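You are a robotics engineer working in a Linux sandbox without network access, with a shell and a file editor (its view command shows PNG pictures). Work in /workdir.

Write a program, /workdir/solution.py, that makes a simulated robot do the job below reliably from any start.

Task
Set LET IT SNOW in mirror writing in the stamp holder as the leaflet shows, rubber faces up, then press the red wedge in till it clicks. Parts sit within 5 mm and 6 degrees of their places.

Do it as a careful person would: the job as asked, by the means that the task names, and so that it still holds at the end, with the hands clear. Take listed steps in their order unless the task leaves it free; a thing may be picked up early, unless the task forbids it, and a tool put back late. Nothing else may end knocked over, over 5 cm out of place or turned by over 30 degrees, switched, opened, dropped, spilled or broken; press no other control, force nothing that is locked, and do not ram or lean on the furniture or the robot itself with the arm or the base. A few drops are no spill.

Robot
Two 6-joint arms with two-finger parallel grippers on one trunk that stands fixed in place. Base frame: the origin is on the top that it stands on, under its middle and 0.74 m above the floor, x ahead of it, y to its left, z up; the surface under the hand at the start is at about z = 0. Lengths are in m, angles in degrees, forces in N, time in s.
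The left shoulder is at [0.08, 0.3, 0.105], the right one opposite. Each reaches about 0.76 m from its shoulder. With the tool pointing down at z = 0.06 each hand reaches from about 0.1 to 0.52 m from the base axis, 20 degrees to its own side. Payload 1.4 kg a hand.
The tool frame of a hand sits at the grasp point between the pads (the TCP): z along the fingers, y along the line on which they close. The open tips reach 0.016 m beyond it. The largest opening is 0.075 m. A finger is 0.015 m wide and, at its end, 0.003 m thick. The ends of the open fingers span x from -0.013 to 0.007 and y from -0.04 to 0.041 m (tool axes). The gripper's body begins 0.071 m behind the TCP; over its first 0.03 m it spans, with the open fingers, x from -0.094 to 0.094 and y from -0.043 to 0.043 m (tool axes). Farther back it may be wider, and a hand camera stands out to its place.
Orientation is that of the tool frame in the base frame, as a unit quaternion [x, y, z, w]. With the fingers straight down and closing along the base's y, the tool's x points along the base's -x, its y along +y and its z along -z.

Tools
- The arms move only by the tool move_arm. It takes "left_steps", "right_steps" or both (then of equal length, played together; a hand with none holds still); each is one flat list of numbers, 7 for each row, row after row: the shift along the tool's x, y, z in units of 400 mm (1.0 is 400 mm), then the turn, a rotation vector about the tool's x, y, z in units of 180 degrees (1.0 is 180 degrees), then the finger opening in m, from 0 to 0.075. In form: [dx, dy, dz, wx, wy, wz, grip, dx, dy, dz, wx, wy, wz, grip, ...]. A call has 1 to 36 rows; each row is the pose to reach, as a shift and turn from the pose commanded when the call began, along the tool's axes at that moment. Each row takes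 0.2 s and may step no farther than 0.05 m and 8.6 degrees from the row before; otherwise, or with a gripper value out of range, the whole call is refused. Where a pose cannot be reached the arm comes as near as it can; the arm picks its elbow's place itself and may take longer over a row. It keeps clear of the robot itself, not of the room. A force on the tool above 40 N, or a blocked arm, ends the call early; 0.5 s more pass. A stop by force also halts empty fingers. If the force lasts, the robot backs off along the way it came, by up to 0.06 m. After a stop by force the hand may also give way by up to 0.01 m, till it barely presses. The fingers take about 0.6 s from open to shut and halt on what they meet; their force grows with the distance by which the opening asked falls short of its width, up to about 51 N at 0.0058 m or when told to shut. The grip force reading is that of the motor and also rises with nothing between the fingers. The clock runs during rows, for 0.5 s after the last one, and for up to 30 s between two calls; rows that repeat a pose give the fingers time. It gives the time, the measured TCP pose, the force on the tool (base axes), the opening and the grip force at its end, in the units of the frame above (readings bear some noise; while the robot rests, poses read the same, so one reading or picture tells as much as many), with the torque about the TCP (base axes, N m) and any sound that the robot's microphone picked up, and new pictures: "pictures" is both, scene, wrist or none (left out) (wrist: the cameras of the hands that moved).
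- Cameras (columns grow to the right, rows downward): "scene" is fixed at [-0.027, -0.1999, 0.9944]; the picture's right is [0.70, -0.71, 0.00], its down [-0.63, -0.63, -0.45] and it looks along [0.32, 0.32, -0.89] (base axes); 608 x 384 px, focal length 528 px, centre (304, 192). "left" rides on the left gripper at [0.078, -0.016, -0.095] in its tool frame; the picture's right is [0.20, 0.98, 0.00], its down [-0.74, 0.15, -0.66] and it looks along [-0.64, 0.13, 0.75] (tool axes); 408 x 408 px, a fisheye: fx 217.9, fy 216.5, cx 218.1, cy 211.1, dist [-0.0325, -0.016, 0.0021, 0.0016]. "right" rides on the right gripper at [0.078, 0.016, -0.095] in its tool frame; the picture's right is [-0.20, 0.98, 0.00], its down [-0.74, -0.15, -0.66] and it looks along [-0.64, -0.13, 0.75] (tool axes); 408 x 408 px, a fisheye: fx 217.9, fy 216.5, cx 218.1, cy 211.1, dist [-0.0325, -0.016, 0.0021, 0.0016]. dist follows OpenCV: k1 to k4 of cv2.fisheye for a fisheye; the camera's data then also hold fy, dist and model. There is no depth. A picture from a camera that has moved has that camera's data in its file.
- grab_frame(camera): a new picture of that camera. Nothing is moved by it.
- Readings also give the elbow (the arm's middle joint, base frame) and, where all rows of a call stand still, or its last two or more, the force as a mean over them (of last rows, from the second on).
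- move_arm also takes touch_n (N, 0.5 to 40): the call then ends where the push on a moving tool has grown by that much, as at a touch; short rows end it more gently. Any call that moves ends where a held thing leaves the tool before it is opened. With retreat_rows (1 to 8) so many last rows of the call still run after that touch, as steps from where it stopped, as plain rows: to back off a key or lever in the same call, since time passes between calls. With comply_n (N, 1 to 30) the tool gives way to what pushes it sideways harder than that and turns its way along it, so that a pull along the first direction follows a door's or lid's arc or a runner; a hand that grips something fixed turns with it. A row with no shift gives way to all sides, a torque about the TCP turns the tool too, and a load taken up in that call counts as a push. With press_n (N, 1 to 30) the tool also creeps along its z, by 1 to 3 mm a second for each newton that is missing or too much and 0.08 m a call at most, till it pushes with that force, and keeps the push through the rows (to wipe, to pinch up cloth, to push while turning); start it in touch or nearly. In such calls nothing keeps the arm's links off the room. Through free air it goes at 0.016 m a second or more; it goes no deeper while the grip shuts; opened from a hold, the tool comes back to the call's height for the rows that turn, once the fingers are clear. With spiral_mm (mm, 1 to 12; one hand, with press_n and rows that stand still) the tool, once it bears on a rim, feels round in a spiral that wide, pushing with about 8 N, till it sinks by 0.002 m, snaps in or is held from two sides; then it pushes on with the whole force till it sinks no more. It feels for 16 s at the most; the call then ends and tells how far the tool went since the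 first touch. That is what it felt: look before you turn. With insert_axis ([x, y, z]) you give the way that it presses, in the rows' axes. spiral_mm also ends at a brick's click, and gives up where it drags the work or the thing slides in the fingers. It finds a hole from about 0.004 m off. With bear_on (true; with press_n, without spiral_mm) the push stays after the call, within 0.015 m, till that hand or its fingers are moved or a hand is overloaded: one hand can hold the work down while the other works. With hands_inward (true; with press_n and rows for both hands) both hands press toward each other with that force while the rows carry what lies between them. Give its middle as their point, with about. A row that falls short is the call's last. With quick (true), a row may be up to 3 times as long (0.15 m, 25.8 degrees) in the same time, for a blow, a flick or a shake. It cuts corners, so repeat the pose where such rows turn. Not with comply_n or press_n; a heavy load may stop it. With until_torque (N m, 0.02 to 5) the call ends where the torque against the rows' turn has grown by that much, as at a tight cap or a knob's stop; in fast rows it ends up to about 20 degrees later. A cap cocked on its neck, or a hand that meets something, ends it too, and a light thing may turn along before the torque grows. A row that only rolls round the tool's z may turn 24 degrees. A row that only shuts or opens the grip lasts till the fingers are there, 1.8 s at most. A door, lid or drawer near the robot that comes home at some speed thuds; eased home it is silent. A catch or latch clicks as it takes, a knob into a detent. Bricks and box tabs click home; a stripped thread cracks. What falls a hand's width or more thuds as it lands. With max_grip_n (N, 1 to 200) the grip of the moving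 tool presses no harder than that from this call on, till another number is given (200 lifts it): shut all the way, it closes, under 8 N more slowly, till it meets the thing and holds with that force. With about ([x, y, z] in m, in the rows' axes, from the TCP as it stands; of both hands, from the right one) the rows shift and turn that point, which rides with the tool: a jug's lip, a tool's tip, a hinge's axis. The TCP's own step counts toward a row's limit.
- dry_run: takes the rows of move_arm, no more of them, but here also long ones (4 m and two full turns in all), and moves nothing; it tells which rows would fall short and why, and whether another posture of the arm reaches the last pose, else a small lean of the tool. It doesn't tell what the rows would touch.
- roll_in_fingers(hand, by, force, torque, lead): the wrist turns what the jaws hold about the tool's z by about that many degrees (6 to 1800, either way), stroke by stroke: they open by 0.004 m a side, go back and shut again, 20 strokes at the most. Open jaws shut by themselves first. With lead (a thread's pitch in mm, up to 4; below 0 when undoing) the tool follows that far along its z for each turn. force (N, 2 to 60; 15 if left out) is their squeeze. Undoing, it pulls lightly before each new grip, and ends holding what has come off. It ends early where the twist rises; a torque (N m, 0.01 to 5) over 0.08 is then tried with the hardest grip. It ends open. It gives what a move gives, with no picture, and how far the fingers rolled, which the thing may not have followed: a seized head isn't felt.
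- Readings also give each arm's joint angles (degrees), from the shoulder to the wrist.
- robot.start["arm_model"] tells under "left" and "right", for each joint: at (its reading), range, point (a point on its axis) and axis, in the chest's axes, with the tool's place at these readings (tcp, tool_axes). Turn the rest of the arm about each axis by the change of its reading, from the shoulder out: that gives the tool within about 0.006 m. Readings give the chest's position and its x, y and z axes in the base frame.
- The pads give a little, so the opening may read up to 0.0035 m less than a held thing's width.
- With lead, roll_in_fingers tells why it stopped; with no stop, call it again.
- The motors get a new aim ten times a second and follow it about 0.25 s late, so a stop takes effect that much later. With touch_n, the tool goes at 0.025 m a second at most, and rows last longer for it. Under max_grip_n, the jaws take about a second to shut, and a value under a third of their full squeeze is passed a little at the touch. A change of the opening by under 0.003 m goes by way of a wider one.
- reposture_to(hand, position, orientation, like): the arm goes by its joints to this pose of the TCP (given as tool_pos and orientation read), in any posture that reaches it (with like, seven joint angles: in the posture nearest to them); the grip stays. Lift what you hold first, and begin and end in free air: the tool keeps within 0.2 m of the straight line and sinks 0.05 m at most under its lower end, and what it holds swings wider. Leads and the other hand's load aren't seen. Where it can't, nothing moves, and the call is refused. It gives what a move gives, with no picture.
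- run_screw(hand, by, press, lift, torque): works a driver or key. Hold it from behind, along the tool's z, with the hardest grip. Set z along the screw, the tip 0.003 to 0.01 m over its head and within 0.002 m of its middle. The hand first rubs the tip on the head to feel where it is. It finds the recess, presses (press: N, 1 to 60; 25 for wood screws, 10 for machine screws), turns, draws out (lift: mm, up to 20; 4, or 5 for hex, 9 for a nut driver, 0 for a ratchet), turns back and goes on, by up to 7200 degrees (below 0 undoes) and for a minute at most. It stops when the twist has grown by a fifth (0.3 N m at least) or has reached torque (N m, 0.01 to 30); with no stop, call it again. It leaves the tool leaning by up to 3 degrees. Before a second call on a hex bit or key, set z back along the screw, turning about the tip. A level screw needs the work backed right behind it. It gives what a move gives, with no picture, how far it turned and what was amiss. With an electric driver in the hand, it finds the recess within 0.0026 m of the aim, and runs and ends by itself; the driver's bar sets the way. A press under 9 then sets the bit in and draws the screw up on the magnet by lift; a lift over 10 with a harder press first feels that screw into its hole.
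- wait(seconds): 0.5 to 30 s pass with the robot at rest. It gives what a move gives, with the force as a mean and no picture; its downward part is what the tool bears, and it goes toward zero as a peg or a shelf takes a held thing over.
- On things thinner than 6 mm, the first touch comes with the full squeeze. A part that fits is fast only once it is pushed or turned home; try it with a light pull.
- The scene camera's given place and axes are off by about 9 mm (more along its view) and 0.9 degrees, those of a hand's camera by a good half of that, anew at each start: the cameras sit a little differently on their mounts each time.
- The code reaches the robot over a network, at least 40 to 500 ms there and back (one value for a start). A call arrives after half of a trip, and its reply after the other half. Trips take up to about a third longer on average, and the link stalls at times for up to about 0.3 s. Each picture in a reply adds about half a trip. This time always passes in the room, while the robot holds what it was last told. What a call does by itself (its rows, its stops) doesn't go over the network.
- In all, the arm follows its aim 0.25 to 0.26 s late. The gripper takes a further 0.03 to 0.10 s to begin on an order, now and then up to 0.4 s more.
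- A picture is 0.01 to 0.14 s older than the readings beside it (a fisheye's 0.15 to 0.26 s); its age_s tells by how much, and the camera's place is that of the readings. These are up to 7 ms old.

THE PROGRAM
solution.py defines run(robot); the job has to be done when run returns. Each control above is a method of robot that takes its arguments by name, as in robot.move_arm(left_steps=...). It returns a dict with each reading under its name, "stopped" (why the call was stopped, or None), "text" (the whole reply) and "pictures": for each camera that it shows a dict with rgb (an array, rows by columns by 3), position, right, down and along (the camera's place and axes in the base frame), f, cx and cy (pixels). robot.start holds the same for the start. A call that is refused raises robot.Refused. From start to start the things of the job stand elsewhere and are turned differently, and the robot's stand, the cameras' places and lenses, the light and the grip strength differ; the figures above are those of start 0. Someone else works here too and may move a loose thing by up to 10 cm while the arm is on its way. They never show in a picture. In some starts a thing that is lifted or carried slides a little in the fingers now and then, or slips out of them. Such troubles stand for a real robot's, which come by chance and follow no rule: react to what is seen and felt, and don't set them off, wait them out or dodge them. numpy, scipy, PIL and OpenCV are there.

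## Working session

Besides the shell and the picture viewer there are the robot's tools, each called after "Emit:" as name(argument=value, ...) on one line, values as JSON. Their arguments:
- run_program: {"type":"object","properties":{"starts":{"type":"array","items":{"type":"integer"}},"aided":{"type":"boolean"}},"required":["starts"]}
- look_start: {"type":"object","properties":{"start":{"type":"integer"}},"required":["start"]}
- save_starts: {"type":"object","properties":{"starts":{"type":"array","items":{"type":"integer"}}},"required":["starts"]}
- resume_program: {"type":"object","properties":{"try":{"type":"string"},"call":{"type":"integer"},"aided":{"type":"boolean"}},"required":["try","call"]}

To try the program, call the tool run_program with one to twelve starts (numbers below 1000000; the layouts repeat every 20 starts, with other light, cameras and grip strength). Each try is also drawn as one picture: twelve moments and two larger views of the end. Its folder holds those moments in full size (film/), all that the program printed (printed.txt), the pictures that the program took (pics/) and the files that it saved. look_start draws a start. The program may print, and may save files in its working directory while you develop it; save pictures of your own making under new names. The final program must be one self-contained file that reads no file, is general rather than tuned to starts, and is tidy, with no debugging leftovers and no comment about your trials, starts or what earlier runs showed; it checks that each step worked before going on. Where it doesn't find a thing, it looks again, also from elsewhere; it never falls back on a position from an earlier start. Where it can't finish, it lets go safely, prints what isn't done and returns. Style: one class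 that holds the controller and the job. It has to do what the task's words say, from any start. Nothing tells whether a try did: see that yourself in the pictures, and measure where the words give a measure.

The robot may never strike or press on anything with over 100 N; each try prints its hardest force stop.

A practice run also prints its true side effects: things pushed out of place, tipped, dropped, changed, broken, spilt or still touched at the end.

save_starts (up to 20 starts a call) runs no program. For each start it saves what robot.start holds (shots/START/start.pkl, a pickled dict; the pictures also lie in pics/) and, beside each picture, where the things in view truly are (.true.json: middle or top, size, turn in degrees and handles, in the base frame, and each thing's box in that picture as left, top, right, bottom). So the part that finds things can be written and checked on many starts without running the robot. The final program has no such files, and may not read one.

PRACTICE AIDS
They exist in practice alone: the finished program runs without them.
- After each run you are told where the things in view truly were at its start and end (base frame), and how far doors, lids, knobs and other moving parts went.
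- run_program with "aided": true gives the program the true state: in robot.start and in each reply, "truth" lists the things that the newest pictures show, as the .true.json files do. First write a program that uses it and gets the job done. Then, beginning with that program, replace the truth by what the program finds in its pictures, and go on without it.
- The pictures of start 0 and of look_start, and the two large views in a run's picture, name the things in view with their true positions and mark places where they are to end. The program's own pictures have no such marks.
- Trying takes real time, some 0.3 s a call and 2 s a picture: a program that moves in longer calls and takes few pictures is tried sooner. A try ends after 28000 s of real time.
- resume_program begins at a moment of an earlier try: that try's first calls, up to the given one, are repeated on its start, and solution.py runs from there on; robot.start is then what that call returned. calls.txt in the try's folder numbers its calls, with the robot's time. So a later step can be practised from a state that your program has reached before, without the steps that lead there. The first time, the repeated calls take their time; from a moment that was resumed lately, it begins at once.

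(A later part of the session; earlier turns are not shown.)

Emit:
run_program(starts=[8242,22014,23002,20274,24003,21001,24017,22000,24016,20169], aided=true)

```text
start 8242: the program ran to its end; ended at 794 s after 389 calls; force stops 0; side effects: none; picture: runs/054_start8242/film.png
truly, at the start (base frame, m): stamp holder middle [0.31, 0.02, 0.021], turned -90.0 degrees; letter w stamp middle [0.437, -0.081, 0.024], turned -109.0 degrees; letter o stamp middle [0.484, -0.168, 0.024], turned -144.0 degrees; letter n stamp middle [0.44, -0.025, 0.024], turned -95.0 degrees; snowflake stamp middle [0.347, 0.21, 0.024], turned 99.0 degrees; letter t stamp middle [0.451, 0.148, 0.024], turned -32.0 degrees; letter i stamp middle [0.342, -0.289, 0.024], turned 22.0 degrees; snowflake stamp middle [0.509, 0.129, 0.024], turned -108.0 degrees; letter t stamp middle [0.46, -0.225, 0.024], turned 14.0 degrees; letter e stamp middle [0.33, 0.276, 0.024], turned 91.0 degrees; letter l stamp middle [0.493, -0.269, 0.024], turned 124.0 degrees; locking wedge middle [0.269, -0.238, 0.025], turned -86.0 degrees; letter h stamp middle [0.465, 0.23, 0.024], turned -90.0 degrees; letter a stamp middle [0.395, 0.02, 0.024], turned -90.0 degrees; blue project board middle [0.37, 0.02, 0.009], turned -90.0 degrees; greeting stamp leaflet middle [0.637, 0.02, 0.133], turned -90.0 degrees
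truly, at the end (base frame, m): stamp holder middle [0.31, 0.02, 0.021], turned -90.0 degrees; letter w stamp middle [0.31, 0.13, 0.036], turned -90.0 degrees; letter o stamp middle [0.31, 0.11, 0.036], turned -90.0 degrees; letter n stamp middle [0.31, 0.09, 0.036], turned -90.0 degrees; letter s stamp middle [0.31, 0.07, 0.036], turned 90.0 degrees; snowflake stamp middle [0.31, 0.05, 0.036], turned 90.0 degrees; letter t stamp middle [0.31, 0.03, 0.036], turned -90.0 degrees; letter i stamp middle [0.31, 0.01, 0.036], turned 90.0 degrees; snowflake stamp middle [0.31, -0.01, 0.036], turned 90.0 degrees; letter t stamp middle [0.31, -0.03, 0.036], turned -90.0 degrees; letter e stamp middle [0.31, -0.05, 0.036], turned -90.0 degrees; letter h stamp middle [0.465, 0.23, 0.024], turned -90.0 degrees
Done: the line is set and the wedge has clicked.
t 793.9 calls 389 pics 75 cpu 99

start 22014: the program ran to its end; ended at 727 s after 355 calls; force stops 0; side effects: none; picture: runs/054_start22014/film.png
truly, at the start (base frame, m): stamp holder middle [0.31, 0.22, 0.021], turned -90.0 degrees; letter w stamp middle [0.431, 0.083, 0.024], turned -69.0 degrees; letter o stamp middle [0.336, 0.407, 0.024], turned 62.0 degrees; letter n stamp middle [0.247, 0.152, 0.024], turned 89.0 degrees; letter s stamp middle [0.466, -0.066, 0.024], turned 144.0 degrees; snowflake stamp middle [0.465, 0.223, 0.024], turned -8.0 degrees; letter t stamp middle [0.344, -0.08, 0.024], turned -46.0 degrees; letter i stamp middle [0.264, 0.045, 0.024], turned -146.0 degrees; snowflake stamp middle [0.393, 0.506, 0.024], turned -91.0 degrees; letter t stamp middle [0.509, 0.043, 0.024], turned -155.0 degrees; letter e stamp middle [0.256, 0.341, 0.024], turned 10.0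 degrees; letter l stamp middle [0.24, 0.193, 0.024], turned -166.0 degrees; locking wedge middle [0.255, 0.252, 0.025], turned 8.0 degrees; letter a stamp middle [0.395, 0.22, 0.024], turned -90.0 degrees; blue project board middle [0.37, 0.22, 0.009], turned -90.0 degrees; letter h stamp middle [0.465, 0.43, 0.024], turned -90.0 degrees
truly, at the end (base frame, m): stamp holder middle [0.31, 0.22, 0.021], turned -90.0 degrees; letter w stamp middle [0.31, 0.33, 0.036], turned -90.0 degrees; letter o stamp middle [0.31, 0.31, 0.036], turned -90.0 degrees; letter n stamp middle [0.31, 0.29, 0.036], turned 90.0 degrees; letter s stamp middle [0.31, 0.27, 0.036], turned -90.0 degrees; snowflake stamp middle [0.31, 0.25, 0.036], turned -90.0 degrees; letter t stamp middle [0.31, 0.17, 0.036], turned -90.0 degrees; letter i stamp middle [0.31, 0.21, 0.036], turned -90.0 degrees; snowflake stamp middle [0.31, 0.19, 0.036], turned 90.0 degrees; letter t stamp middle [0.31, 0.23, 0.036], turned -90.0 degrees; letter e stamp middle [0.31, 0.15, 0.036], turned -90.0 degrees; letter l stamp middle [0.31, 0.129, 0.036], turned -90.0 degrees; locking wedge middle [0.31, 0.108, 0.037], turned -90.0 degrees; letter h stamp middle [0.465, 0.43, 0.024], turned -90.0 degrees; blue project board middle [0.37, 0.22, 0.009], turned -90.0 degrees; letter a stamp middle [0.395, 0.22, 0.024], turned -90.0 degrees
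The stamp L has shifted in the fingers.
Done: the line is set and the wedge has clicked.
t 727.0 calls 355 pics 79 cpu 103

start 23002: the program ran to its end; ended at 787 s after 367 calls; force stops 0; side effects: none; picture: runs/054_start23002/film.png
truly, at the start (base frame, m): stamp holder middle [0.31, 0.02, 0.021], turned -90.0 degrees; letter w stamp middle [0.437, -0.081, 0.024], turned -109.0 degrees; letter o stamp middle [0.484, -0.168, 0.024], turned -144.0 degrees; letter n stamp middle [0.44, -0.025, 0.024], turned -95.0 degrees; letter s stamp middle [0.254, 0.023, 0.024], turned 96.0 degrees; snowflake stamp middle [0.347, 0.21, 0.024], turned 99.0 degrees; letter t stamp middle [0.451, 0.148, 0.024], turned -32.0 degrees; letter i stamp middle [0.342, -0.289, 0.024], turned 22.0 degrees; snowflake stamp middle [0.509, 0.129, 0.024], turned -108.0 degrees; letter t stamp middle [0.46, -0.225, 0.024], turned 14.0 degrees; letter e stamp middle [0.33, 0.276, 0.024], turned 91.0 degrees; letter l stamp middle [0.493, -0.269, 0.024], turned 124.0 degrees; locking wedge middle [0.269, -0.238, 0.025], turned -86.0 degrees; letter h stamp middle [0.465, 0.23, 0.024], turned -90.0 degrees; letter a stamp middle [0.395, 0.02, 0.024], turned -90.0 degrees; blue project board middle [0.37, 0.02, 0.009], turned -90.0 degrees
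truly, at the end (base frame, m): stamp holder middle [0.31, 0.02, 0.021], turned -90.0 degrees; letter w stamp middle [0.31, 0.13, 0.036], turned -90.0 degrees; letter o stamp middle [0.31, 0.11, 0.036], turned -90.0 degrees; letter n stamp middle [0.31, 0.09, 0.036], turned -90.0 degrees; letter s stamp middle [0.31, 0.07, 0.036], turned 90.0 degrees; snowflake stamp middle [0.31, 0.05, 0.036], turned 90.0 degrees; letter t stamp middle [0.31, 0.03, 0.036], turned -90.0 degrees; letter i stamp middle [0.31, 0.01, 0.036], turned 90.0 degrees; snowflake stamp middle [0.31, -0.01, 0.036], turned 90.0 degrees; letter t stamp middle [0.31, -0.03, 0.036], turned -90.0 degrees; letter e stamp middle [0.31, -0.05, 0.036], turned -90.0 degrees; letter l stamp middle [0.31, -0.071, 0.036], turned -90.0 degrees; locking wedge middle [0.31, -0.092, 0.037], turned -88.0 degrees; letter h stamp middle [0.465, 0.23, 0.024], turned -90.0 degrees
Done: the line is set and the wedge has clicked.
t 786.7 calls 367 pics 78 cpu 126

start 20274: the program ran to its end; ended at 1164 s after 393 calls; force stops 0; side effects: none; picture: runs/054_start20274/film.png
truly, at the start (base frame, m): stamp holder middle [0.31, 0.22, 0.021], turned -90.0 degrees; letter w stamp middle [0.431, 0.083, 0.024], turned -69.0 degrees; letter o stamp middle [0.336, 0.407, 0.024], turned 62.0 degrees; letter n stamp middle [0.247, 0.152, 0.024], turned 89.0 degrees; letter s stamp middle [0.466, -0.066, 0.024], turned 144.0 degrees; snowflake stamp middle [0.465, 0.223, 0.024], turned -8.0 degrees; letter t stamp middle [0.344, -0.08, 0.024], turned -46.0 degrees; letter i stamp middle [0.264, 0.045, 0.024], turned -146.0 degrees; snowflake stamp middle [0.393, 0.506, 0.024], turned -91.0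 degrees; letter t stamp middle [0.509, 0.043, 0.024], turned -155.0 degrees; letter e stamp middle [0.256, 0.341, 0.024], turned 10.0 degrees; letter l stamp middle [0.24, 0.193, 0.024], turned -166.0 degrees; locking wedge middle [0.255, 0.252, 0.025], turned 8.0 degrees; letter a stamp middle [0.395, 0.22, 0.024], turned -90.0 degrees; blue project board middle [0.37, 0.22, 0.009], turned -90.0 degrees; letter h stamp middle [0.465, 0.43, 0.024], turned -90.0 degrees
truly, at the end (base frame, m): stamp holder middle [0.31, 0.22, 0.021], turned -90.0 degrees; letter w stamp middle [0.431, 0.083, 0.024], turned -69.0 degrees; letter o stamp middle [0.336, 0.407, 0.024], turned 62.0 degrees; letter n stamp middle [0.247, 0.152, 0.024], turned 89.0 degrees; letter s stamp middle [0.466, -0.066, 0.024], turned 144.0 degrees; snowflake stamp middle [0.465, 0.223, 0.024], turned -8.0 degrees; letter t stamp middle [0.344, -0.08, 0.024], turned -46.0 degrees; letter i stamp middle [0.264, 0.045, 0.024], turned -146.0 degrees; snowflake stamp middle [0.393, 0.506, 0.024], turned -91.0 degrees; letter t stamp middle [0.509, 0.043, 0.024], turned -155.0 degrees; letter e stamp middle [0.256, 0.341, 0.024], turned 10.0 degrees; letter l stamp middle [0.24, 0.193, 0.024], turned -166.0 degrees; locking wedge middle [0.255, 0.252, 0.025], turned 8.0 degrees; letter h stamp middle [0.465, 0.43, 0.024], turned -90.0 degrees; blue project board middle [0.37, 0.22, 0.009], turned -90.0 degrees; letter a stamp middle [0.395, 0.22, 0.024], turned -90.0 degrees
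Not done. Not seen in place: W, O, N, S, *, T, I, *, T, E, L, wedge - wedge locked: False
t 1163.8 calls 393 pics 179 cpu 331

start 24003: the program ran to its end; ended at 1051 s after 442 calls; force stops 0; side effects: none; picture: runs/054_start24003/film.png
truly, at the start (base frame, m): stamp holder middle [0.281, 0.086, 0.021], turned -100.0 degrees; letter w stamp middle [0.381, 0.026, 0.024], turned 127.0 degrees; letter o stamp middle [0.36, -0.084, 0.024], turned 126.0 degrees; letter n stamp middle [0.493, 0.105, 0.024], turned -139.0 degrees; letter s stamp middle [0.246, -0.195, 0.024], turned 172.0 degrees; snowflake stamp middle [0.361, 0.297, 0.024], turned -117.0 degrees; letter t stamp middle [0.48, -0.142, 0.024], turned -103.0 degrees; letter i stamp middle [0.388, 0.197, 0.024], turned 20.0 degrees; snowflake stamp middle [0.372, 0.372, 0.024], turned 44.0 degrees; letter t stamp middle [0.368, -0.159, 0.024], turned 95.0 degrees; letter e stamp middle [0.421, -0.072, 0.024], turned -71.0 degrees; letter l stamp middle [0.339, -0.271, 0.01], turned -116.0 degrees; locking wedge middle [0.263, -0.115, 0.025], turned 146.0 degrees; letter h stamp middle [0.465, 0.28, 0.024], turned -90.0 degrees; letter a stamp middle [0.395, 0.07, 0.024], turned -90.0 degrees; blue project board middle [0.37, 0.07, 0.009], turned -90.0 degrees
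truly, at the end (base frame, m): stamp holder middle [0.281, 0.086, 0.021], turned -100.0 degrees; letter w stamp middle [0.301, 0.194, 0.036], turned -100.0 degrees; letter o stamp middle [0.297, 0.175, 0.036], turned 80.0 degrees; letter n stamp middle [0.294, 0.155, 0.036], turned -100.0 degrees; letter s stamp middle [0.29, 0.135, 0.036], turned 80.0 degrees; snowflake stamp middle [0.286, 0.116, 0.036], turned 80.0 degrees; letter t stamp middle [0.283, 0.096, 0.036], turned -100.0 degrees; letter i stamp middle [0.279, 0.076, 0.036], turned -100.0 degrees; snowflake stamp middle [0.276, 0.057, 0.036], turned -100.0 degrees; letter t stamp middle [0.272, 0.037, 0.036], turned -100.0 degrees; letter e stamp middle [0.269, 0.017, 0.036], turned -100.0 degrees; letter l stamp middle [0.265, -0.002, 0.036], turned -100.0 degrees; locking wedge middle [0.261, -0.024, 0.037], turned 79.0 degrees; letter h stamp middle [0.465, 0.28, 0.024], turned -90.0 degrees; blue project board middle [0.37, 0.07, 0.009], turned -90.0 degrees; letter a stamp middle [0.395, 0.07, 0.024], turned -90.0 degrees
The stamp S has slipped out of the fingers.
The stamp T has slipped out of the fingers.
The wedge has shifted in the fingers.
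The wedge has shifted in the fingers.
Done: the line is set and the wedge has clicked.
t 1050.9 calls 442 pics 91 cpu 208

start 21001: the program ran to its end; ended at 1032 s after 390 calls; force stops 0; side effects: none; picture: runs/054_start21001/film.png
truly, at the start (base frame, m): stamp holder middle [0.305, 0.078, 0.021], turned -89.0 degrees; letter w stamp middle [0.364, -0.046, 0.024], turned 118.0 degrees; letter o stamp middle [0.202, -0.05, 0.015], turned -80.0 degrees; letter n stamp middle [0.466, -0.197, 0.024], turned 58.0 degrees; letter s stamp middle [0.348, -0.109, 0.024], turned -143.0 degrees; snowflake stamp middle [0.457, 0.155, 0.024], turned 54.0 degrees; letter t stamp middle [0.244, -0.088, 0.024], turned 114.0 degrees; letter i stamp middle [0.239, 0.076, 0.024], turned -162.0 degrees; snowflake stamp middle [0.493, 0.057, 0.024], turned -99.0 degrees; letter t stamp middle [0.443, 0.198, 0.024], turned 175.0 degrees; letter e stamp middle [0.188, -0.015, 0.01], turned 38.0 degrees; letter l stamp middle [0.256, -0.144, 0.024], turned 173.0 degrees; locking wedge middle [0.443, 0.062, 0.025], turned 101.0 degrees; letter h stamp middle [0.459, 0.29, 0.024], turned -89.0 degrees; letter a stamp middle [0.39, 0.079, 0.024], turned -89.0 degrees; blue project board middle [0.365, 0.079, 0.009], turned -89.0 degrees
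truly, at the end (base frame, m): stamp holder middle [0.306, 0.078, 0.021], turned -89.0 degrees; letter w stamp middle [0.305, 0.188, 0.036], turned -89.0 degrees; letter o stamp middle [0.305, 0.168, 0.036], turned -89.0 degrees; letter n stamp middle [0.305, 0.148, 0.036], turned 91.0 degrees; letter s stamp middle [0.305, 0.128, 0.036], turned -89.0 degrees; snowflake stamp middle [0.305, 0.108, 0.036], turned -89.0 degrees; letter t stamp middle [0.306, 0.028, 0.036], turned -89.0 degrees; letter i stamp middle [0.306, 0.068, 0.036], turned 91.0 degrees; snowflake stamp middle [0.306, 0.048, 0.036], turned 91.0 degrees; letter t stamp middle [0.306, 0.088, 0.036], turned -89.0 degrees; letter e stamp middle [0.306, 0.008, 0.036], turned -89.0 degrees; letter l stamp middle [0.306, -0.012, 0.036], turned -89.0 degrees; locking wedge middle [0.307, -0.033, 0.037], turned 90.0 degrees; letter h stamp middle [0.459, 0.29, 0.024], turned -89.0 degrees; blue project board middle [0.365, 0.079, 0.009], turned -89.0 degrees; letter a stamp middle [0.39, 0.079, 0.024], turned -89.0 degrees
Done: the line is set and the wedge has clicked.
t 1032.1 calls 390 pics 85 cpu 171

start 24017: the program ran to its end; ended at 736 s after 296 calls; force stops 0; side effects: none; picture: runs/054_start24017/film.png
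truly, at the start (base frame, m): stamp holder middle [0.26, 0.12, 0.021], turned -90.0 degrees; letter w stamp middle [0.44, 0.154, 0.024], turned -54.0 degrees; letter o stamp middle [0.329, 0.023, 0.024], turned 37.0 degrees; letter n stamp middle [0.34, -0.036, 0.024], turned -28.0 degrees; letter s stamp middle [0.443, 0.221, 0.024], turned 69.0 degrees; snowflake stamp middle [0.292, 0.338, 0.024], turned -172.0 degrees; letter t stamp middle [0.459, 0.356, 0.024], turned 78.0 degrees; letter i stamp middle [0.393, 0.159, 0.024], turned -30.0 degrees; snowflake stamp middle [0.184, 0.092, 0.024], turned 172.0 degrees; letter t stamp middle [0.171, 0.005, 0.024], turned 178.0 degrees; letter e stamp middle [0.443, 0.04, 0.024], turned 81.0 degrees; letter l stamp middle [0.304, -0.158, 0.024], turned -68.0 degrees; locking wedge middle [0.387, -0.01, 0.025], turned 14.0 degrees; letter h stamp middle [0.415, 0.33, 0.024], turned -90.0 degrees; letter a stamp middle [0.345, 0.12, 0.024], turned -90.0 degrees; blue project board middle [0.32, 0.12, 0.009], turned -90.0 degrees
truly, at the end (base frame, m): stamp holder middle [0.26, 0.12, 0.021], turned -90.0 degrees; letter w stamp middle [0.26, 0.23, 0.036], turned -90.0 degrees; letter o stamp middle [0.26, 0.21, 0.036], turned 90.0 degrees; letter n stamp middle [0.26, 0.19, 0.036], turned -90.0 degrees; letter s stamp middle [0.26, 0.17, 0.036], turned 90.0 degrees; snowflake stamp middle [0.26, 0.09, 0.036], turned 90.0 degrees; letter t stamp middle [0.26, 0.07, 0.036], turned -90.0 degrees; letter i stamp middle [0.26, 0.11, 0.036], turned -90.0 degrees; snowflake stamp middle [0.26, 0.15, 0.036], turned 90.0 degrees; letter t stamp middle [0.26, 0.13, 0.036], turned -90.0 degrees; letter e stamp middle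 [0.26, 0.05, 0.036], turned -90.0 degrees; letter l stamp middle [0.26, 0.03, 0.036], turned -90.0 degrees; locking wedge middle [0.26, 0.008, 0.037], turned -90.0 degrees; letter h stamp middle [0.415, 0.33, 0.024], turned -90.0 degrees; letter a stamp middle [0.345, 0.12, 0.024], turned -90.0 degrees; blue project board middle [0.32, 0.12, 0.009], turned -90.0 degrees
Done: the line is set and the wedge has clicked.
t 736.0 calls 296 pics 67 cpu 83

start 22000: the program ran to its end; ended at 678 s after 314 calls; force stops 0; side effects: none; picture: runs/054_start22000/film.png
truly, at the start (base frame, m): stamp holder middle [0.161, 0.08, 0.019], turned 105.0 degrees; letter w stamp middle [0.402, 0.404, 0.024], turned 139.0 degrees; letter o stamp middle [0.243, 0.35, 0.024], turned 114.0 degrees; letter n stamp middle [0.453, -0.127, 0.024], turned 84.0 degrees; letter s stamp middle [0.428, 0.187, 0.024], turned 48.0 degrees; snowflake stamp middle [0.433, 0.136, 0.024], turned 119.0 degrees; letter t stamp middle [0.365, -0.109, 0.024], turned -121.0 degrees; letter i stamp middle [0.461, -0.065, 0.024], turned -53.0 degrees; snowflake stamp middle [0.338, 0.392, 0.024], turned -103.0 degrees; letter t stamp middle [0.3, -0.001, 0.024], turned -124.0 degrees; letter e stamp middle [0.274, 0.068, 0.024], turned 100.0 degrees; letter l stamp middle [0.291, 0.286, 0.024], turned -57.0 degrees; locking wedge middle [0.331, 0.065, 0.025], turned 146.0 degrees; letter h stamp middle [0.407, 0.352, 0.024], turned -89.0 degrees; letter a stamp middle [0.341, 0.14, 0.024], turned -89.0 degrees; blue project board middle [0.316, 0.14, 0.009], turned -89.0 degrees
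truly, at the end (base frame, m): stamp holder middle [0.16, 0.08, 0.019], turned 105.0 degrees; letter w stamp middle [0.186, -0.026, 0.038], turned 105.0 degrees; letter o stamp middle [0.181, -0.007, 0.037], turned 105.0 degrees; letter n stamp middle [0.176, 0.013, 0.037], turned 105.0 degrees; letter s stamp middle [0.171, 0.032, 0.036], turned -75.0 degrees; snowflake stamp middle [0.166, 0.051, 0.035], turned 105.0 degrees; letter t stamp middle [0.146, 0.129, 0.032], turned 105.0 degrees; letter i stamp middle [0.156, 0.09, 0.034], turned -75.0 degrees; snowflake stamp middle [0.151, 0.109, 0.033], turned 105.0 degrees; letter t stamp middle [0.161, 0.071, 0.035], turned 105.0 degrees; letter e stamp middle [0.141, 0.148, 0.032], turned 105.0 degrees; letter l stamp middle [0.136, 0.168, 0.031], turned 105.0 degrees; locking wedge middle [0.131, 0.188, 0.031], turned -75.0 degrees; letter h stamp middle [0.407, 0.351, 0.024], turned -89.0 degrees; letter a stamp middle [0.341, 0.14, 0.024], turned -89.0 degrees; blue project board middle [0.316, 0.14, 0.009], turned -89.0 degrees
Done: the line is set and the wedge has clicked.
t 677.4 calls 314 pics 67 cpu 77

start 24016: the program ran to its end; ended at 959 s after 423 calls; force stops 0; side effects: none; picture: runs/054_start24016/film.png
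truly, at the start (base frame, m): stamp holder middle [0.198, 0.124, 0.02], turned 59.0 degrees; letter w stamp middle [0.293, -0.092, 0.024], turned 157.0 degrees; letter o stamp middle [0.403, 0.389, 0.024], turned -127.0 degrees; letter n stamp middle [0.385, -0.078, 0.024], turned 96.0 degrees; letter s stamp middle [0.557, -0.123, 0.015], turned -101.0 degrees; snowflake stamp middle [0.388, 0.077, 0.024], turned 46.0 degrees; letter t stamp middle [0.404, 0.012, 0.024], turned 20.0 degrees; letter i stamp middle [0.45, -0.167, 0.024], turned 124.0 degrees; snowflake stamp middle [0.312, 0.287, 0.024], turned -86.0 degrees; letter t stamp middle [0.344, -0.143, 0.024], turned -173.0 degrees; letter e stamp middle [0.416, 0.174, 0.024], turned 18.0 degrees; letter l stamp middle [0.461, -0.077, 0.024], turned 180.0 degrees; locking wedge middle [0.291, -0.141, 0.025], turned 7.0 degrees; letter h stamp middle [0.408, 0.324, 0.024], turned -89.0 degrees; letter a stamp middle [0.341, 0.113, 0.024], turned -89.0 degrees; blue project board middle [0.316, 0.112, 0.009], turned -89.0 degrees
truly, at the end (base frame, m): stamp holder middle [0.197, 0.124, 0.02], turned 59.0 degrees; letter w stamp middle [0.14, 0.03, 0.033], turned 59.0 degrees; letter o stamp middle [0.151, 0.047, 0.034], turned 59.0 degrees; letter n stamp middle [0.161, 0.064, 0.034], turned 59.0 degrees; letter s stamp middle [0.171, 0.081, 0.034], turned 59.0 degrees; snowflake stamp middle [0.182, 0.098, 0.034], turned -121.0 degrees; letter t stamp middle [0.191, 0.116, 0.035], turned 59.0 degrees; letter i stamp middle [0.202, 0.133, 0.035], turned -121.0 degrees; snowflake stamp middle [0.212, 0.15, 0.035], turned 59.0 degrees; letter t stamp middle [0.222, 0.167, 0.036], turned 59.0 degrees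; letter e stamp middle [0.233, 0.184, 0.036], turned 59.0 degrees; letter l stamp middle [0.243, 0.201, 0.036], turned 59.0 degrees; locking wedge middle [0.255, 0.22, 0.038], turned -121.0 degrees; letter h stamp middle [0.408, 0.323, 0.024], turned -89.0 degrees; letter a stamp middle [0.341, 0.113, 0.024], turned -89.0 degrees; blue project board middle [0.316, 0.112, 0.009], turned -89.0 degrees
The stamp O has shifted in the fingers.
The stamp S has shifted in the fingers.
Done: the line is set and the wedge has clicked.
t 959.2 calls 423 pics 96 cpu 104

start 20169: the program ran to its end; ended at 736 s after 339 calls; force stops 0; side effects: none; picture: runs/054_start20169/film.png
truly, at the start (base frame, m): stamp holder middle [0.251, 0.146, 0.019], turned -9.0 degrees; letter w stamp middle [0.471, 0.069, 0.024], turned 30.0 degrees; letter o stamp middle [0.348, -0.136, 0.024], turned -6.0 degrees; letter n stamp middle [0.435, -0.258, 0.015], turned 47.0 degrees; letter s stamp middle [0.236, -0.143, 0.024], turned 70.0 degrees; snowflake stamp middle [0.297, 0.232, 0.024], turned -88.0 degrees; letter t stamp middle [0.358, -0.075, 0.024], turned 10.0 degrees; letter i stamp middle [0.465, 0.178, 0.024], turned -133.0 degrees; snowflake stamp middle [0.304, 0.284, 0.024], turned 175.0 degrees; letter t stamp middle [0.414, -0.127, 0.024], turned -122.0 degrees; letter e stamp middle [0.292, -0.099, 0.024], turned -79.0 degrees; letter l stamp middle [0.227, 0.063, 0.024], turned -133.0 degrees; locking wedge middle [0.464, -0.13, 0.025], turned -78.0 degrees; letter h stamp middle [0.465, 0.28, 0.024], turned -90.0 degrees; letter a stamp middle [0.395, 0.07, 0.024], turned -90.0 degrees; blue project board middle [0.37, 0.07, 0.009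], turned -90.0 degrees
truly, at the end (base frame, m): stamp holder middle [0.25, 0.146, 0.019], turned -9.0 degrees; letter w stamp middle [0.142, 0.164, 0.033], turned -9.0 degrees; letter o stamp middle [0.161, 0.16, 0.033], turned -9.0 degrees; letter n stamp middle [0.181, 0.157, 0.033], turned -9.0 degrees; letter s stamp middle [0.201, 0.154, 0.034], turned 171.0 degrees; snowflake stamp middle [0.221, 0.151, 0.034], turned -9.0 degrees; letter t stamp middle [0.24, 0.147, 0.034], turned -10.0 degrees; letter i stamp middle [0.26, 0.144, 0.035], turned 170.0 degrees; snowflake stamp middle [0.28, 0.141, 0.035], turned 170.0 degrees; letter t stamp middle [0.3, 0.138, 0.035], turned -10.0 degrees; letter e stamp middle [0.319, 0.134, 0.035], turned -10.0 degrees; letter l stamp middle [0.339, 0.131, 0.036], turned -10.0 degrees; locking wedge middle [0.36, 0.128, 0.037], turned 170.0 degrees; letter h stamp middle [0.465, 0.28, 0.024], turned -90.0 degrees; blue project board middle [0.37, 0.07, 0.009], turned -90.0 degrees; letter a stamp middle [0.395, 0.07, 0.024], turned -90.0 degrees
The wedge has shifted in the fingers.
Done: the line is set and the wedge has clicked.
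t 735.5 calls 339 pics 72 cpu 95
```

```bash
cd /workdir; ls; ls dev; wc -l dev/p*.py; ls runs | tail -15
```

```text
__pycache__
dev
pics
runs
shots
solution.py
start0
tab.py
v
005_start17.pkl
005_start2.pkl
D.pkl
V.pkl
a.txt
a1.py
a2.py
a3.py
a4.py
a5.py
a6.py
a7.py
a8.py
b.txt
b1.py
b2.py
b3.py
b4.py
b5.py
b6.py
b7.py
b8.py
b9.py
base.py
c1.py
c10.py
c11.py
c12.py
c13.py
c2.py
c3.py
c4.py
c5.py
c6.py
c7.py
c8.py
c9.py
cam.py
db.py
ds.py
e1.py
e10.py
e2.py
e3.py
e4.py
e5.py
e6.py
e7.py
e8.py
e9.py
ed.py
f1.py
f2.py
f3.py
f4.py
f5.py
f6.py
final_038.py
final_046.py
final_048.py
g1.py
g2.py
g3.py
g4.py
g5.py
grid.py
h1.py
h10.py
h11.py
h12.py
h13.py
h14.py
h15.py
h2.py
h3.py
h4.py
h5.py
h6.py
h7.py
h8.py
h9.py
hd.py
i1.py
i2.py
i2a.txt
i2b.txt
i3.py
i4.py
i5.py
i6.py
ikt.py
j1.py
j2.py
j3.py
j4.py
k1.py
k2.py
k3.py
k4.py
k5.py
lg.sh
lg2.sh
lg3.sh
lg4.sh
lib.py
m1.py
m2.py
m3.py
m4.py
m5.py
m6.py
m7.py
mont.py
n1.py
n2.py
n3.py
p1_geo.py
p2_models.py
p3_vis.py
p4_048.bak
p4_board.py
p5_038.bak
p5_046.bak
p5_find.py
p6_048.bak
p6_arm.py
p7_plan.py
p8_038.bak
p8_040.bak
p8_048.bak
p8_job.py
r5608.pkl
replay.py
rs.sh
s.py
sol_033.py
sol_035.py
sol_036.py
sol_037.py
sol_039.py
sol_044.py
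t1.py
t2.py
t3.py
z_run.py
   152 dev/p1_geo.py
    90 dev/p2_models.py
   205 dev/p3_vis.py
   122 dev/p4_board.py
   427 dev/p5_find.py
   176 dev/p6_arm.py
    91 dev/p7_plan.py
   788 dev/p8_job.py
  2051 total
048_start8631
048_start8753
048_start8875
048_start8997
048_start9019
054_start20169
054_start20274
054_start21001
054_start22000
054_start22014
054_start23002
054_start24003
054_start24016
054_start24017
054_start8242
```

```bash
cd /workdir/dev; cat p3_vis.py; ls ../runs/054_start20274 | head -20; head -c 5000 ../runs/054_start20274/log.txt
```

```text
# ---------------------------------------------------------------- pictures

def make_view(picture):
    """A picture with its camera, prepared for edge search."""
    image = cv2.GaussianBlur(picture["rgb"].astype(np.float32), (0, 0), 0.7)
    gx, gy = cv2.Sobel(image, -1, 1, 0) / 8, cv2.Sobel(image, -1, 0, 1) / 8
    level = cv2.GaussianBlur(image.mean(2), (0, 0), 4) + 40
    tensor = np.dstack([(gx * gx).sum(2), (gx * gy).sum(2), (gy * gy).sum(2)]) / level[..., None] ** 2
    tensor[cv2.erode(is_blue(image).astype(np.uint8), np.ones((5, 5))) > 0] = 0
    axes = Rotation.from_matrix(np.array([picture["right"], picture["down"], picture["along"]]).T)
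    view = Record(rgb=picture["rgb"], image=image, tensor=tensor, T=pose(axes.as_matrix(), picture["position"]),
                  focal=np.array([picture["f"], picture.get("fy", picture["f"])]),
                  centre=np.array([picture["cx"], picture["cy"]]), dist=picture.get("dist"), fingers=[])
    view.pixels = lattice(*map(np.arange, image.shape[:2]))[..., ::-1].astype(float)
    flat = (view.pixels - view.centre) / view.focal
    in_lens = (np.linalg.norm(flat, axis=2) < 0.99) & (flat[..., 1] < 0.4)
    view.usable = cv2.erode((in_lens | (view.dist is None)).astype(np.uint8), None, borderValue=0)
    return view


def distortion(view, angle):
    return 1 + np.polyval([*view.dist[::-1], 0], angle * angle)


def project(view, points):
    local = (points - view.T[:3, 3]) @ view.T[:3, :3]
    radius = np.hypot(local[..., 0], local[..., 1]) + 1e-12
    angle = np.minimum(np.arctan2(radius, local[..., 2]), 1.5)
    bent = np.tan(angle) if view.dist is None else angle * distortion(view, angle)
    return local[..., :2] * (bent / radius)[..., None] * view.focal + view.centre


def rays(view, pixels):
    """Directions of the pixels in the camera's own frame."""
    flat = (pixels - view.centre) / view.focal
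    bent = np.linalg.norm(flat, axis=-1) + 1e-12
    angle = np.arctan(bent)
    for _ in range(0 if view.dist is None else 6):
        angle = bent / distortion(view, angle)
    return np.concatenate([flat * (np.sin(angle) / bent)[..., None], np.cos(angle)[..., None]], -1)


def on_plane(T, directions, z):
    """Where rays of a camera at T meet a level plane."""
    way = directions @ T[:3, :3].T
    return T[:3, 3] + way * (z - T[2, 3]) / np.minimum(way[..., 2:], -1e-3)


def sample(image, pixels, method=cv2.INTER_LINEAR):
    flat = pixels.reshape(-1, 2).astype(np.float32)
    sheet = np.vstack([flat, np.zeros((256 - len(flat) % 256, 2), np.float32)]).reshape(-1, 256, 2)
    values = cv2.remap(image, sheet, None, method)
    return values.reshape(-1, *image.shape[2:])[:len(flat)].reshape(pixels.shape[:-1] + image.shape[2:])


def inside(mask, pixels):
    return sample(mask, pixels, cv2.INTER_NEAREST) > 0


def is_blue(rgb):
    r, g, b = np.moveaxis(rgb, -1, 0)
    return (b > 1.3 * r + 6) & (g > 1.12 * r + 2) & (b > g)


def is_red(rgb):
    r, g, b = np.moveaxis(rgb, -1, 0)
    return (r > 1.3 * g + 8) & (g - b < 0.35 * (r - g))


def is_wood(rgb, warmth=1.17):
    r, g, b = np.moveaxis(rgb, -1, 0)
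    return (r > warmth * b + 3) & (g > 1.08 * b + 1) & (r < 1.55 * g)


def edge_strength(view, pixels, normals, method=cv2.INTER_LINEAR):
    G, nx, ny = sample(view.tensor, pixels, method), normals[..., 0], normals[..., 1]
    return np.sqrt(np.maximum(G[..., 0] * nx * nx + 2 * G[..., 1] * nx * ny + G[..., 2] * ny * ny, 0))


def edge_pixels(view, points, tangents):
    pixels = project(view, points)
    return pixels, unit(project(view, points + 1e-4 * tangents) - pixels)[..., ::-1] * (1, -1)


def seen(view, points, others):
    """Which points the picture shows, with the fingers and the other bodies in the way."""
    return inside(view.usable, project(view, points)) & ~hidden(points, view.T[:3, 3], [*view.fingers, *others], 0.4 * MM)


def facing(view, shape, T):
    """Which edge points of a part are not hidden by the part itself."""
    return ~hidden(apply(T, shape.points), view.T[:3, 3], [(s, T) for s in shape.solids], -0.15 * MM)


def edge_score(view, shape, T, shifts, others=()):
    """How well a part's edges are matched, for each shift of its pose; also how many are in sight."""
    points = apply(T, shape.points)
    keep = facing(view, shape, T) & seen(view, points, others)
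    _, normals = edge_pixels(view, points[keep], shape.tangents[keep] @ T[:3, :3].T)
    strength = edge_strength(view, project(view, points[keep] + shifts[:, None]), normals)
    return np.tanh(strength / 0.08).sum(1), keep.sum()


def motion_rows(view, T, points, directions):
    """How far the points move along the given picture directions for a small nudge of T."""
    pixels = project(view, points)
    pull = np.stack([((project(view, points + 1e-5 * e) - pixels) * directions).sum(1) for e in np.eye(3)], 1) / 1e-5
    return np.c_[pull, np.cross(points - T[:3, 3], pull)]


def edge_terms(view, shape, T, keep, reach):
    """Rows, misses in pixels and weights of the edges found within reach of the model's."""
    points = apply(T, shape.points[keep])
    pixels, normals = edge_pixels(view, points, shape.tangents[keep] @ T[:3, :3].T)
    steps = np.arange(-reach - 1.0, reach + 1.1, 0.5)
    profile = edge_strength(view, pixels[:, None] + steps[:, None] * normals[:, None], normals[:, None], cv2.INTER_CUBIC)
    middle = profile[:, 1:-1]
    peaks = (middle >= profile[:, :-2]) & (middle > profile[:, 2:])
    merit = peaks * np.sqrt(middle) * np.exp(-0.5 * (steps[1:-1] / (0.7 * reach)) ** 2)
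    k, i = merit.argmax(1) + 1, np.arange(len(points))
    a, b, c = profile[i, k - 1], profile[i, k], profile[i, k + 1]
    miss = steps[k] + 0.25 * np.clip((c - a) / np.maximum(2 * b - a - c, 1e-9), -1, 1)
    weight = peaks.any(1) * np.clip((b - 0.015) / 0.06, 0, 1) / (1 + (miss / (0.5 * reach)) ** 2) ** 2
    return motion_rows(view, T, points, normals), miss, weight


def face_points(T):
    return apply(T, np.c_[FACE * MM, np.full(len(FACE), GLYPH_HEIGHT)])


def face_pattern(view, glyph, T):
    """The look of a letter's face from this camera, 0 for ink and 1 for the pad."""
    eye = apply(inverse(T), view.T[:3, 3]) - GLYPH_HEIGHT * UP
    slant = 0.6 * eye[:2] / max(eye[2], 0.3 * np.linalg.norm(eye))
    distance = np.minimum(*[sample(glyph, (FACE + s * slant) * 10 + 160) for s in (1, -1)])
    return np.tanh(distance / (0.4 + 1.0 * np.linalg.norm(eye) / view.focal[0] / MM)) / 2 + 0.5


def face_terms(view, shape, T, keep):
    """Rows and misses that align the letter with the picture, and their correlation, which is low on a plain face."""
    points = face_points(T)[keep]
    pixels = project(view, points)
    around = pixels[:, None] + np.array([(0, 0), (0.5, 0), (-0.5, 0), (0, 0.5), (0, -0.5)])
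    grey = np.sqrt(sample(view.image, around, cv2.INTER_CUBIC)[..., :2].sum(2).clip(0))
    pattern = face_pattern(view, shape.glyph, T)[keep]
    shade = np.linalg.qr(np.c_[np.ones(len(points)), FACE[keep]])[0]
    pattern, value = [v - shade @ (shade.T @ v) for v in (pattern, grey[:, 0])]
    gain = np.linalg.norm(pattern) / (np.linalg.norm(value) + 1e-6)
    rows = gain * motion_rows(view, T, points, grey[:, [1, 3]] - grey[:, [2, 4]])
    rows -= shade @ (shade.T @ rows)
    rows -= np.outer(unit(value), unit(value) @ rows)
    return rows, pattern - gain * value, unit(pattern) @ unit(value) * min(value.std() / (0.05 * grey.mean() + 1e-6), 1)


def face_in_sight(view, T, others):
    squarely = unit(view.T[:3, 3] - T[:3, 3] - GLYPH_HEIGHT * T[:3, 2]) @ T[:3, 2]
    return seen(view, face_points(T), others) & (squarely > 0.42)


def in_the_way(others, views, point, radius):
    """Those of the other bodies that may hide something within radius of the point."""
    if not others:
        return []
    middles = np.array([apply(T, body.middle) for body, T in others]) - point
    near = np.zeros(len(others), bool)
    for view in views:
        way = view.T[:3, 3] - point
        aside = middles - np.outer((middles @ way / (way @ way)).clip(0, 1), way)
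        near |= np.linalg.norm(aside, axis=1) < radius + np.array([body.radius for body, _ in others])
    return list(itertools.compress(others, near))


def fit(sights, T, freedom, others=(), reach=4):
    """Refines a pose on pairs of a view and a model. The columns of freedom are the expected nudges."""
    amount, result = np.zeros(freedom.shape[1]), Record(T=T, edges=0.0, match=0.0, count=0)
    others = in_the_way(others, [view for view, _ in sights], T[:3, 3], np.abs(sights[0][1].points).max() * 1.7)
    for step, reach in enumerate(np.r_[np.geomspace(reach, 1.5, 4), 1.5, 1.5]):
        if step % 3 == 0:
            masks = [(facing(view, shape, T) & seen(view, apply(T, shape.points), others),
                      face_in_sight(view, T, others) & (shape.glyph is not None)) for view, shape in sights]
        terms, support, matches = [], [], []
        for (view, shape), (edges, face) in zip(sights, masks):
            if edges.sum() > 3:
                terms.append(edge_terms(view, shape, T, edges, reach))
                support.append(terms[-1][2])
            if face.mean() > 0.6:
                rows, miss, match = face_terms(view, shape, T, face)
                terms.append((rows, miss, 3 * max(match, 0) ** 2 / (1 + (miss / 0.4) ** 2)))
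                matches.append(match)
        if not support:
            return result
        rows, miss, weight = [np.concatenate(t) for t in zip(*terms)]
        rows = rows @ freedom
        change = np.linalg.solve(rows.T @ (rows * weight[:, None]) + np.eye(len(amount)), rows.T @ (weight * miss) - amount)
        amount += change
        T = nudge(T, freedom @ change)
    support = np.concatenate(support)
    return Record(T=T, edges=support.mean(), match=max(matches, default=0.0), count=len(support))


def freedom(shift, angle, axes=np.eye(3)):
    """Expected shifts in mm along, and turns in degrees about, the given axes."""
    return np.kron(np.eye(2), axes) * np.r_[np.multiply(shift, MM), np.radians(angle)]

calls.txt
film
film.png
frames.pkl
log.txt
pics
printed.txt
solution.py
state104.pkl
state145.pkl
state186.pkl
state227.pkl
state268.pkl
state309.pkl
state350.pkl
state63.pkl
survey
 park right
      #1 t2.8 r rows7 F[ 1. -0.  0.] w75.0 g0 
 <park True 0.0s 
 travel left [-247.7  -69.   103.4]
      #2 t5.8 l rows11 F[ 2. -0.  1.] w75.0 g0 
 <travel True 0.0s 
      #3 t7.0 l rows3 F[ 2.  1. -0.] w75.0 g0 
      view1 call#3 located1 surprise -13.3 13.3 -2.0 4.1 0.5 -1.9 after 0.0 -0.4 -0.3 0.0 -0.0 -0.0
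 travel left [-227.7   91.4  103. ]
      #4 t9.1 l rows6 F[-1. -1. -0.] w36.1 g0 
 <travel True 0.0s 
      #5 t10.4 l rows3 F[-2.  0.  0.] w36.1 g0 
      view2 call#5 located1 surprise 0.9 -10.0 -1.6 -1.1 0.0 -0.8 after 0.0 -0.1 0.0 -0.0 0.0 -0.0
 travel left [-42.7  72.1 103. ]
      #6 t12.7 l rows7 F[ 2. -1.  0.] w75.0 g0 
 <travel True 0.0s 
      #7 t13.9 l rows3 F[ 0. -0.  1.] w75.0 g0 
      view3 call#7 located1 surprise 3.9 5.7 -0.0 0.1 0.2 0.0 after 0.1 0.3 0.0 0.0 0.0 0.0
 travel left [-47.  -92.  103.4]
      #8 t16.1 l rows6 F[1. 0. 0.] w75.0 g0 
 <travel True 0.0s 
      #9 t17.3 l rows3 F[0. 0. 0.] w75.0 g0 
      view4 call#9 located1 surprise -6.0 2.8 -0.9 0.3 -0.3 1.0 after -0.5 1.3 0.3 -0.1 -0.1 0.2
 travel right [310.2 -86.7 103.1]
  park left
      #10 t24.9 l rows24 F[ 1.  0. -0.] w75.0 g0 
  <park True 0.1s 
      #11 t27.8 r rows11 F[-1. -2.  1.] w75.0 g0 
 <travel True 0.1s 
      #12 t29.1 r rows3 F[-1. -0.  0.] w75.0 g0 
      view5 call#12 located1 surprise -3.7 17.6 -6.4 0.8 1.4 -2.9 after -0.2 -0.1 -0.1 -0.0 0.0 -0.0
 travel right [319.1  66.6 101.5]
      #13 t31.0 r rows5 F[-2. -1. -0.] w36.1 g0 
 <travel True 0.0s 
      #14 t32.2 r rows3 F[-3. -0. -0.] w36.1 g0 
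      view6 call#14 located1 surprise 1.1 -1.9 1.3 -0.7 0.8 -0.8 after -0.1 -0.0 0.0 -0.0 0.0 -0.0
 travel right [119.7 113.4 117.8]
      #15 t34.7 r rows8 F[-3. -2. -1.] w75.0 g0 
 <travel True 0.0s 
      #16 t36.0 r rows3 F[-4. -2.  0.] w75.0 g0 
      view7 call#16 located1 surprise -2.4 -1.3 -1.9 0.3 -0.4 0.3 after -0.1 -0.0 0.1 -0.0 -0.0 0.0
 travel right [133.9 -87.6 101.5]
      #17 t38.3 r rows7 F[2. 2. 0.] w75.0 g0 
 <travel True 0.0s 
      #18 t39.5 r rows3 F[ 2.  1. -0.] w75.0 g0 
      view8 call#18 located1 surprise 2.3 -0.4 0.5 -0.6 -0.2 0.1 after 0.3 -0.0 0.1 -0.1 -0.1 -0.0
 search [0. 0. 0.] <function StampSetter.survey.<
  look_at [ 0.  0. 20.] 0.2
   travel left [-48.1  -0.6 104.8]
    park right
      #19 t68.8 r rows15 F[ 1. -0.  1.] w75.0 g0 
    <park True 0.1s 
      #20 t71.7 l rows11 F[-2. -1. -0.] w75.0 g0 
   <travel True 0.1s 
   observe left
      #21 t73.0 l rows3 F[-2.  0.  0.] w75.0 g0 
      view9 call#21 located1 surprise 4.2 9.2 -0.8 0.6 0.8 1.5 after -0.1 0.1 0.3 0.0 0.1 0.0
   <observe view9 2.1s 
        known OH*NEITSTWA*L | 
        TRUE holder [ -0. -60.  21.] 0.0
  <look_at view9 2.3s 
  look_at [-70. -40.  20.] 0.2
   travel left [-116.9  -50.6  104.8]
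      #22 t76.8 l rows3 F[-0.  1.  1.] w75.0 g0 
   <travel True 0.0s 
   observe left
      #23 t78.0 l rows3 F[ 0.  0. -0.] w75.0 g0 
      view10 call#23 located1 surprise 1.8 -7.1 -0.5 0.1 -0.4 0.4 after 0.5 -1.4 -0.1 0.1 -0.1 0.3
   <observe view10 1.7s 
        known OH*NEITSTWA*L | 
        TRUE holder [ -0. -60.  21.] 0.0
  <look_at view10 1.7s 
  look_at [ 70. -40.  20.] 0.2
   travel left [ 23.2 -28.8 104.8]
      #24 t82.0 l rows5 F[-1.  0. -1.] w75.0 g0 
   <travel True 0.0s 
   observe left
      #25 t83.3 l rows3 F[-2.  0.  0.] w75.0 g0 
      view11 call#25 located1 surprise -0.8 2.7 0.1 0.0 0.2 -0.2 after -0.5 0.7 0.2 -0.0 0.1 -0.2
   <observe view11 1.6s 
        known OH*NEITSTWA*L | 
        TRUE holder [ -0. -60.  21.] 0.0
  <look_at view11 1.7s 
  look_at [-70. 110.  20.] 0.2
   travel left [-113.7   84.4  103.3]
      #26 t87.6 l rows6 F[-2. -0. -0.] w75.0 g0 
   <travel True 0.0s 
   observe left
      #27 t88.8 l rows3 F[-1.  0. -0.] w75.0 g0 
      view12 call#27 located1 surprise -3.4 3.0 -0.1 0.3 -0.5 1.0 after -0.4 0.6 -0.2 0.1 -0.1 0.1
   <observe view12 1.1s 
        known OH*NEITSTWA*L | 
        TRUE holder [ -0. -60.  21.] 0.0
  <look_at view12 1.2s 
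  look_at [ 70. 110.  20.] 0.2
   travel left [ 20.5  99.1 103.3]
      #28 t92.3 l rows5 F[-4. -0. -0.] w75.0 g0 
   <travel True 0.0s 
   observe left
      #29 t93.6 l rows3 F[-3.  0.  1.] w75.0 g0 
      view13 call#29 located1 surprise 1.6 2.5 -0.3 -0.1 0.0 -0.4 after 0.3 1.3 -0.1 0.1 -0.0 -0.1
   <observe view13 1.6s 
        known OH*NEITSTWA*L | 
        TRUE holder [ -0. -60.  21.] 0.0
  <look_at view13 1.7s 
  look_at [ -70. -190.   20.] 0.2
   travel left [ -22.9 -180.5  104.8]
      #30 t104.0 l rows36 F[ 1. -1. -0.] w75.0 g0 
      #31 t105.8 l rows6 F[ 0. -1.  0.] w75.0 g0 
   <travel True 0.1s 
   observe left
      #32 t107.1 l rows3 F[ 1. -1.  2.] w75.0 g0 
      view14 call#32 located1 surprise -5.1 -0.0 0.6 -0.1 0.6 -0.7 after -0.8 0.2 0.1 -0.0 0.2 0.0
   <observe view14 1.4s 
        known OH*NEITSTWA*L | 
        TRUE holder [ -0. -60.  21.] 0.0
  <look_at view14 1.5s 
  look_at [  70. -190.   20.] 0.2
   travel left [  30.2 -163.   104.8]
      #33 t116.4 l rows32 F[1. 0. 0.] w75.0 g0 
   <t
```

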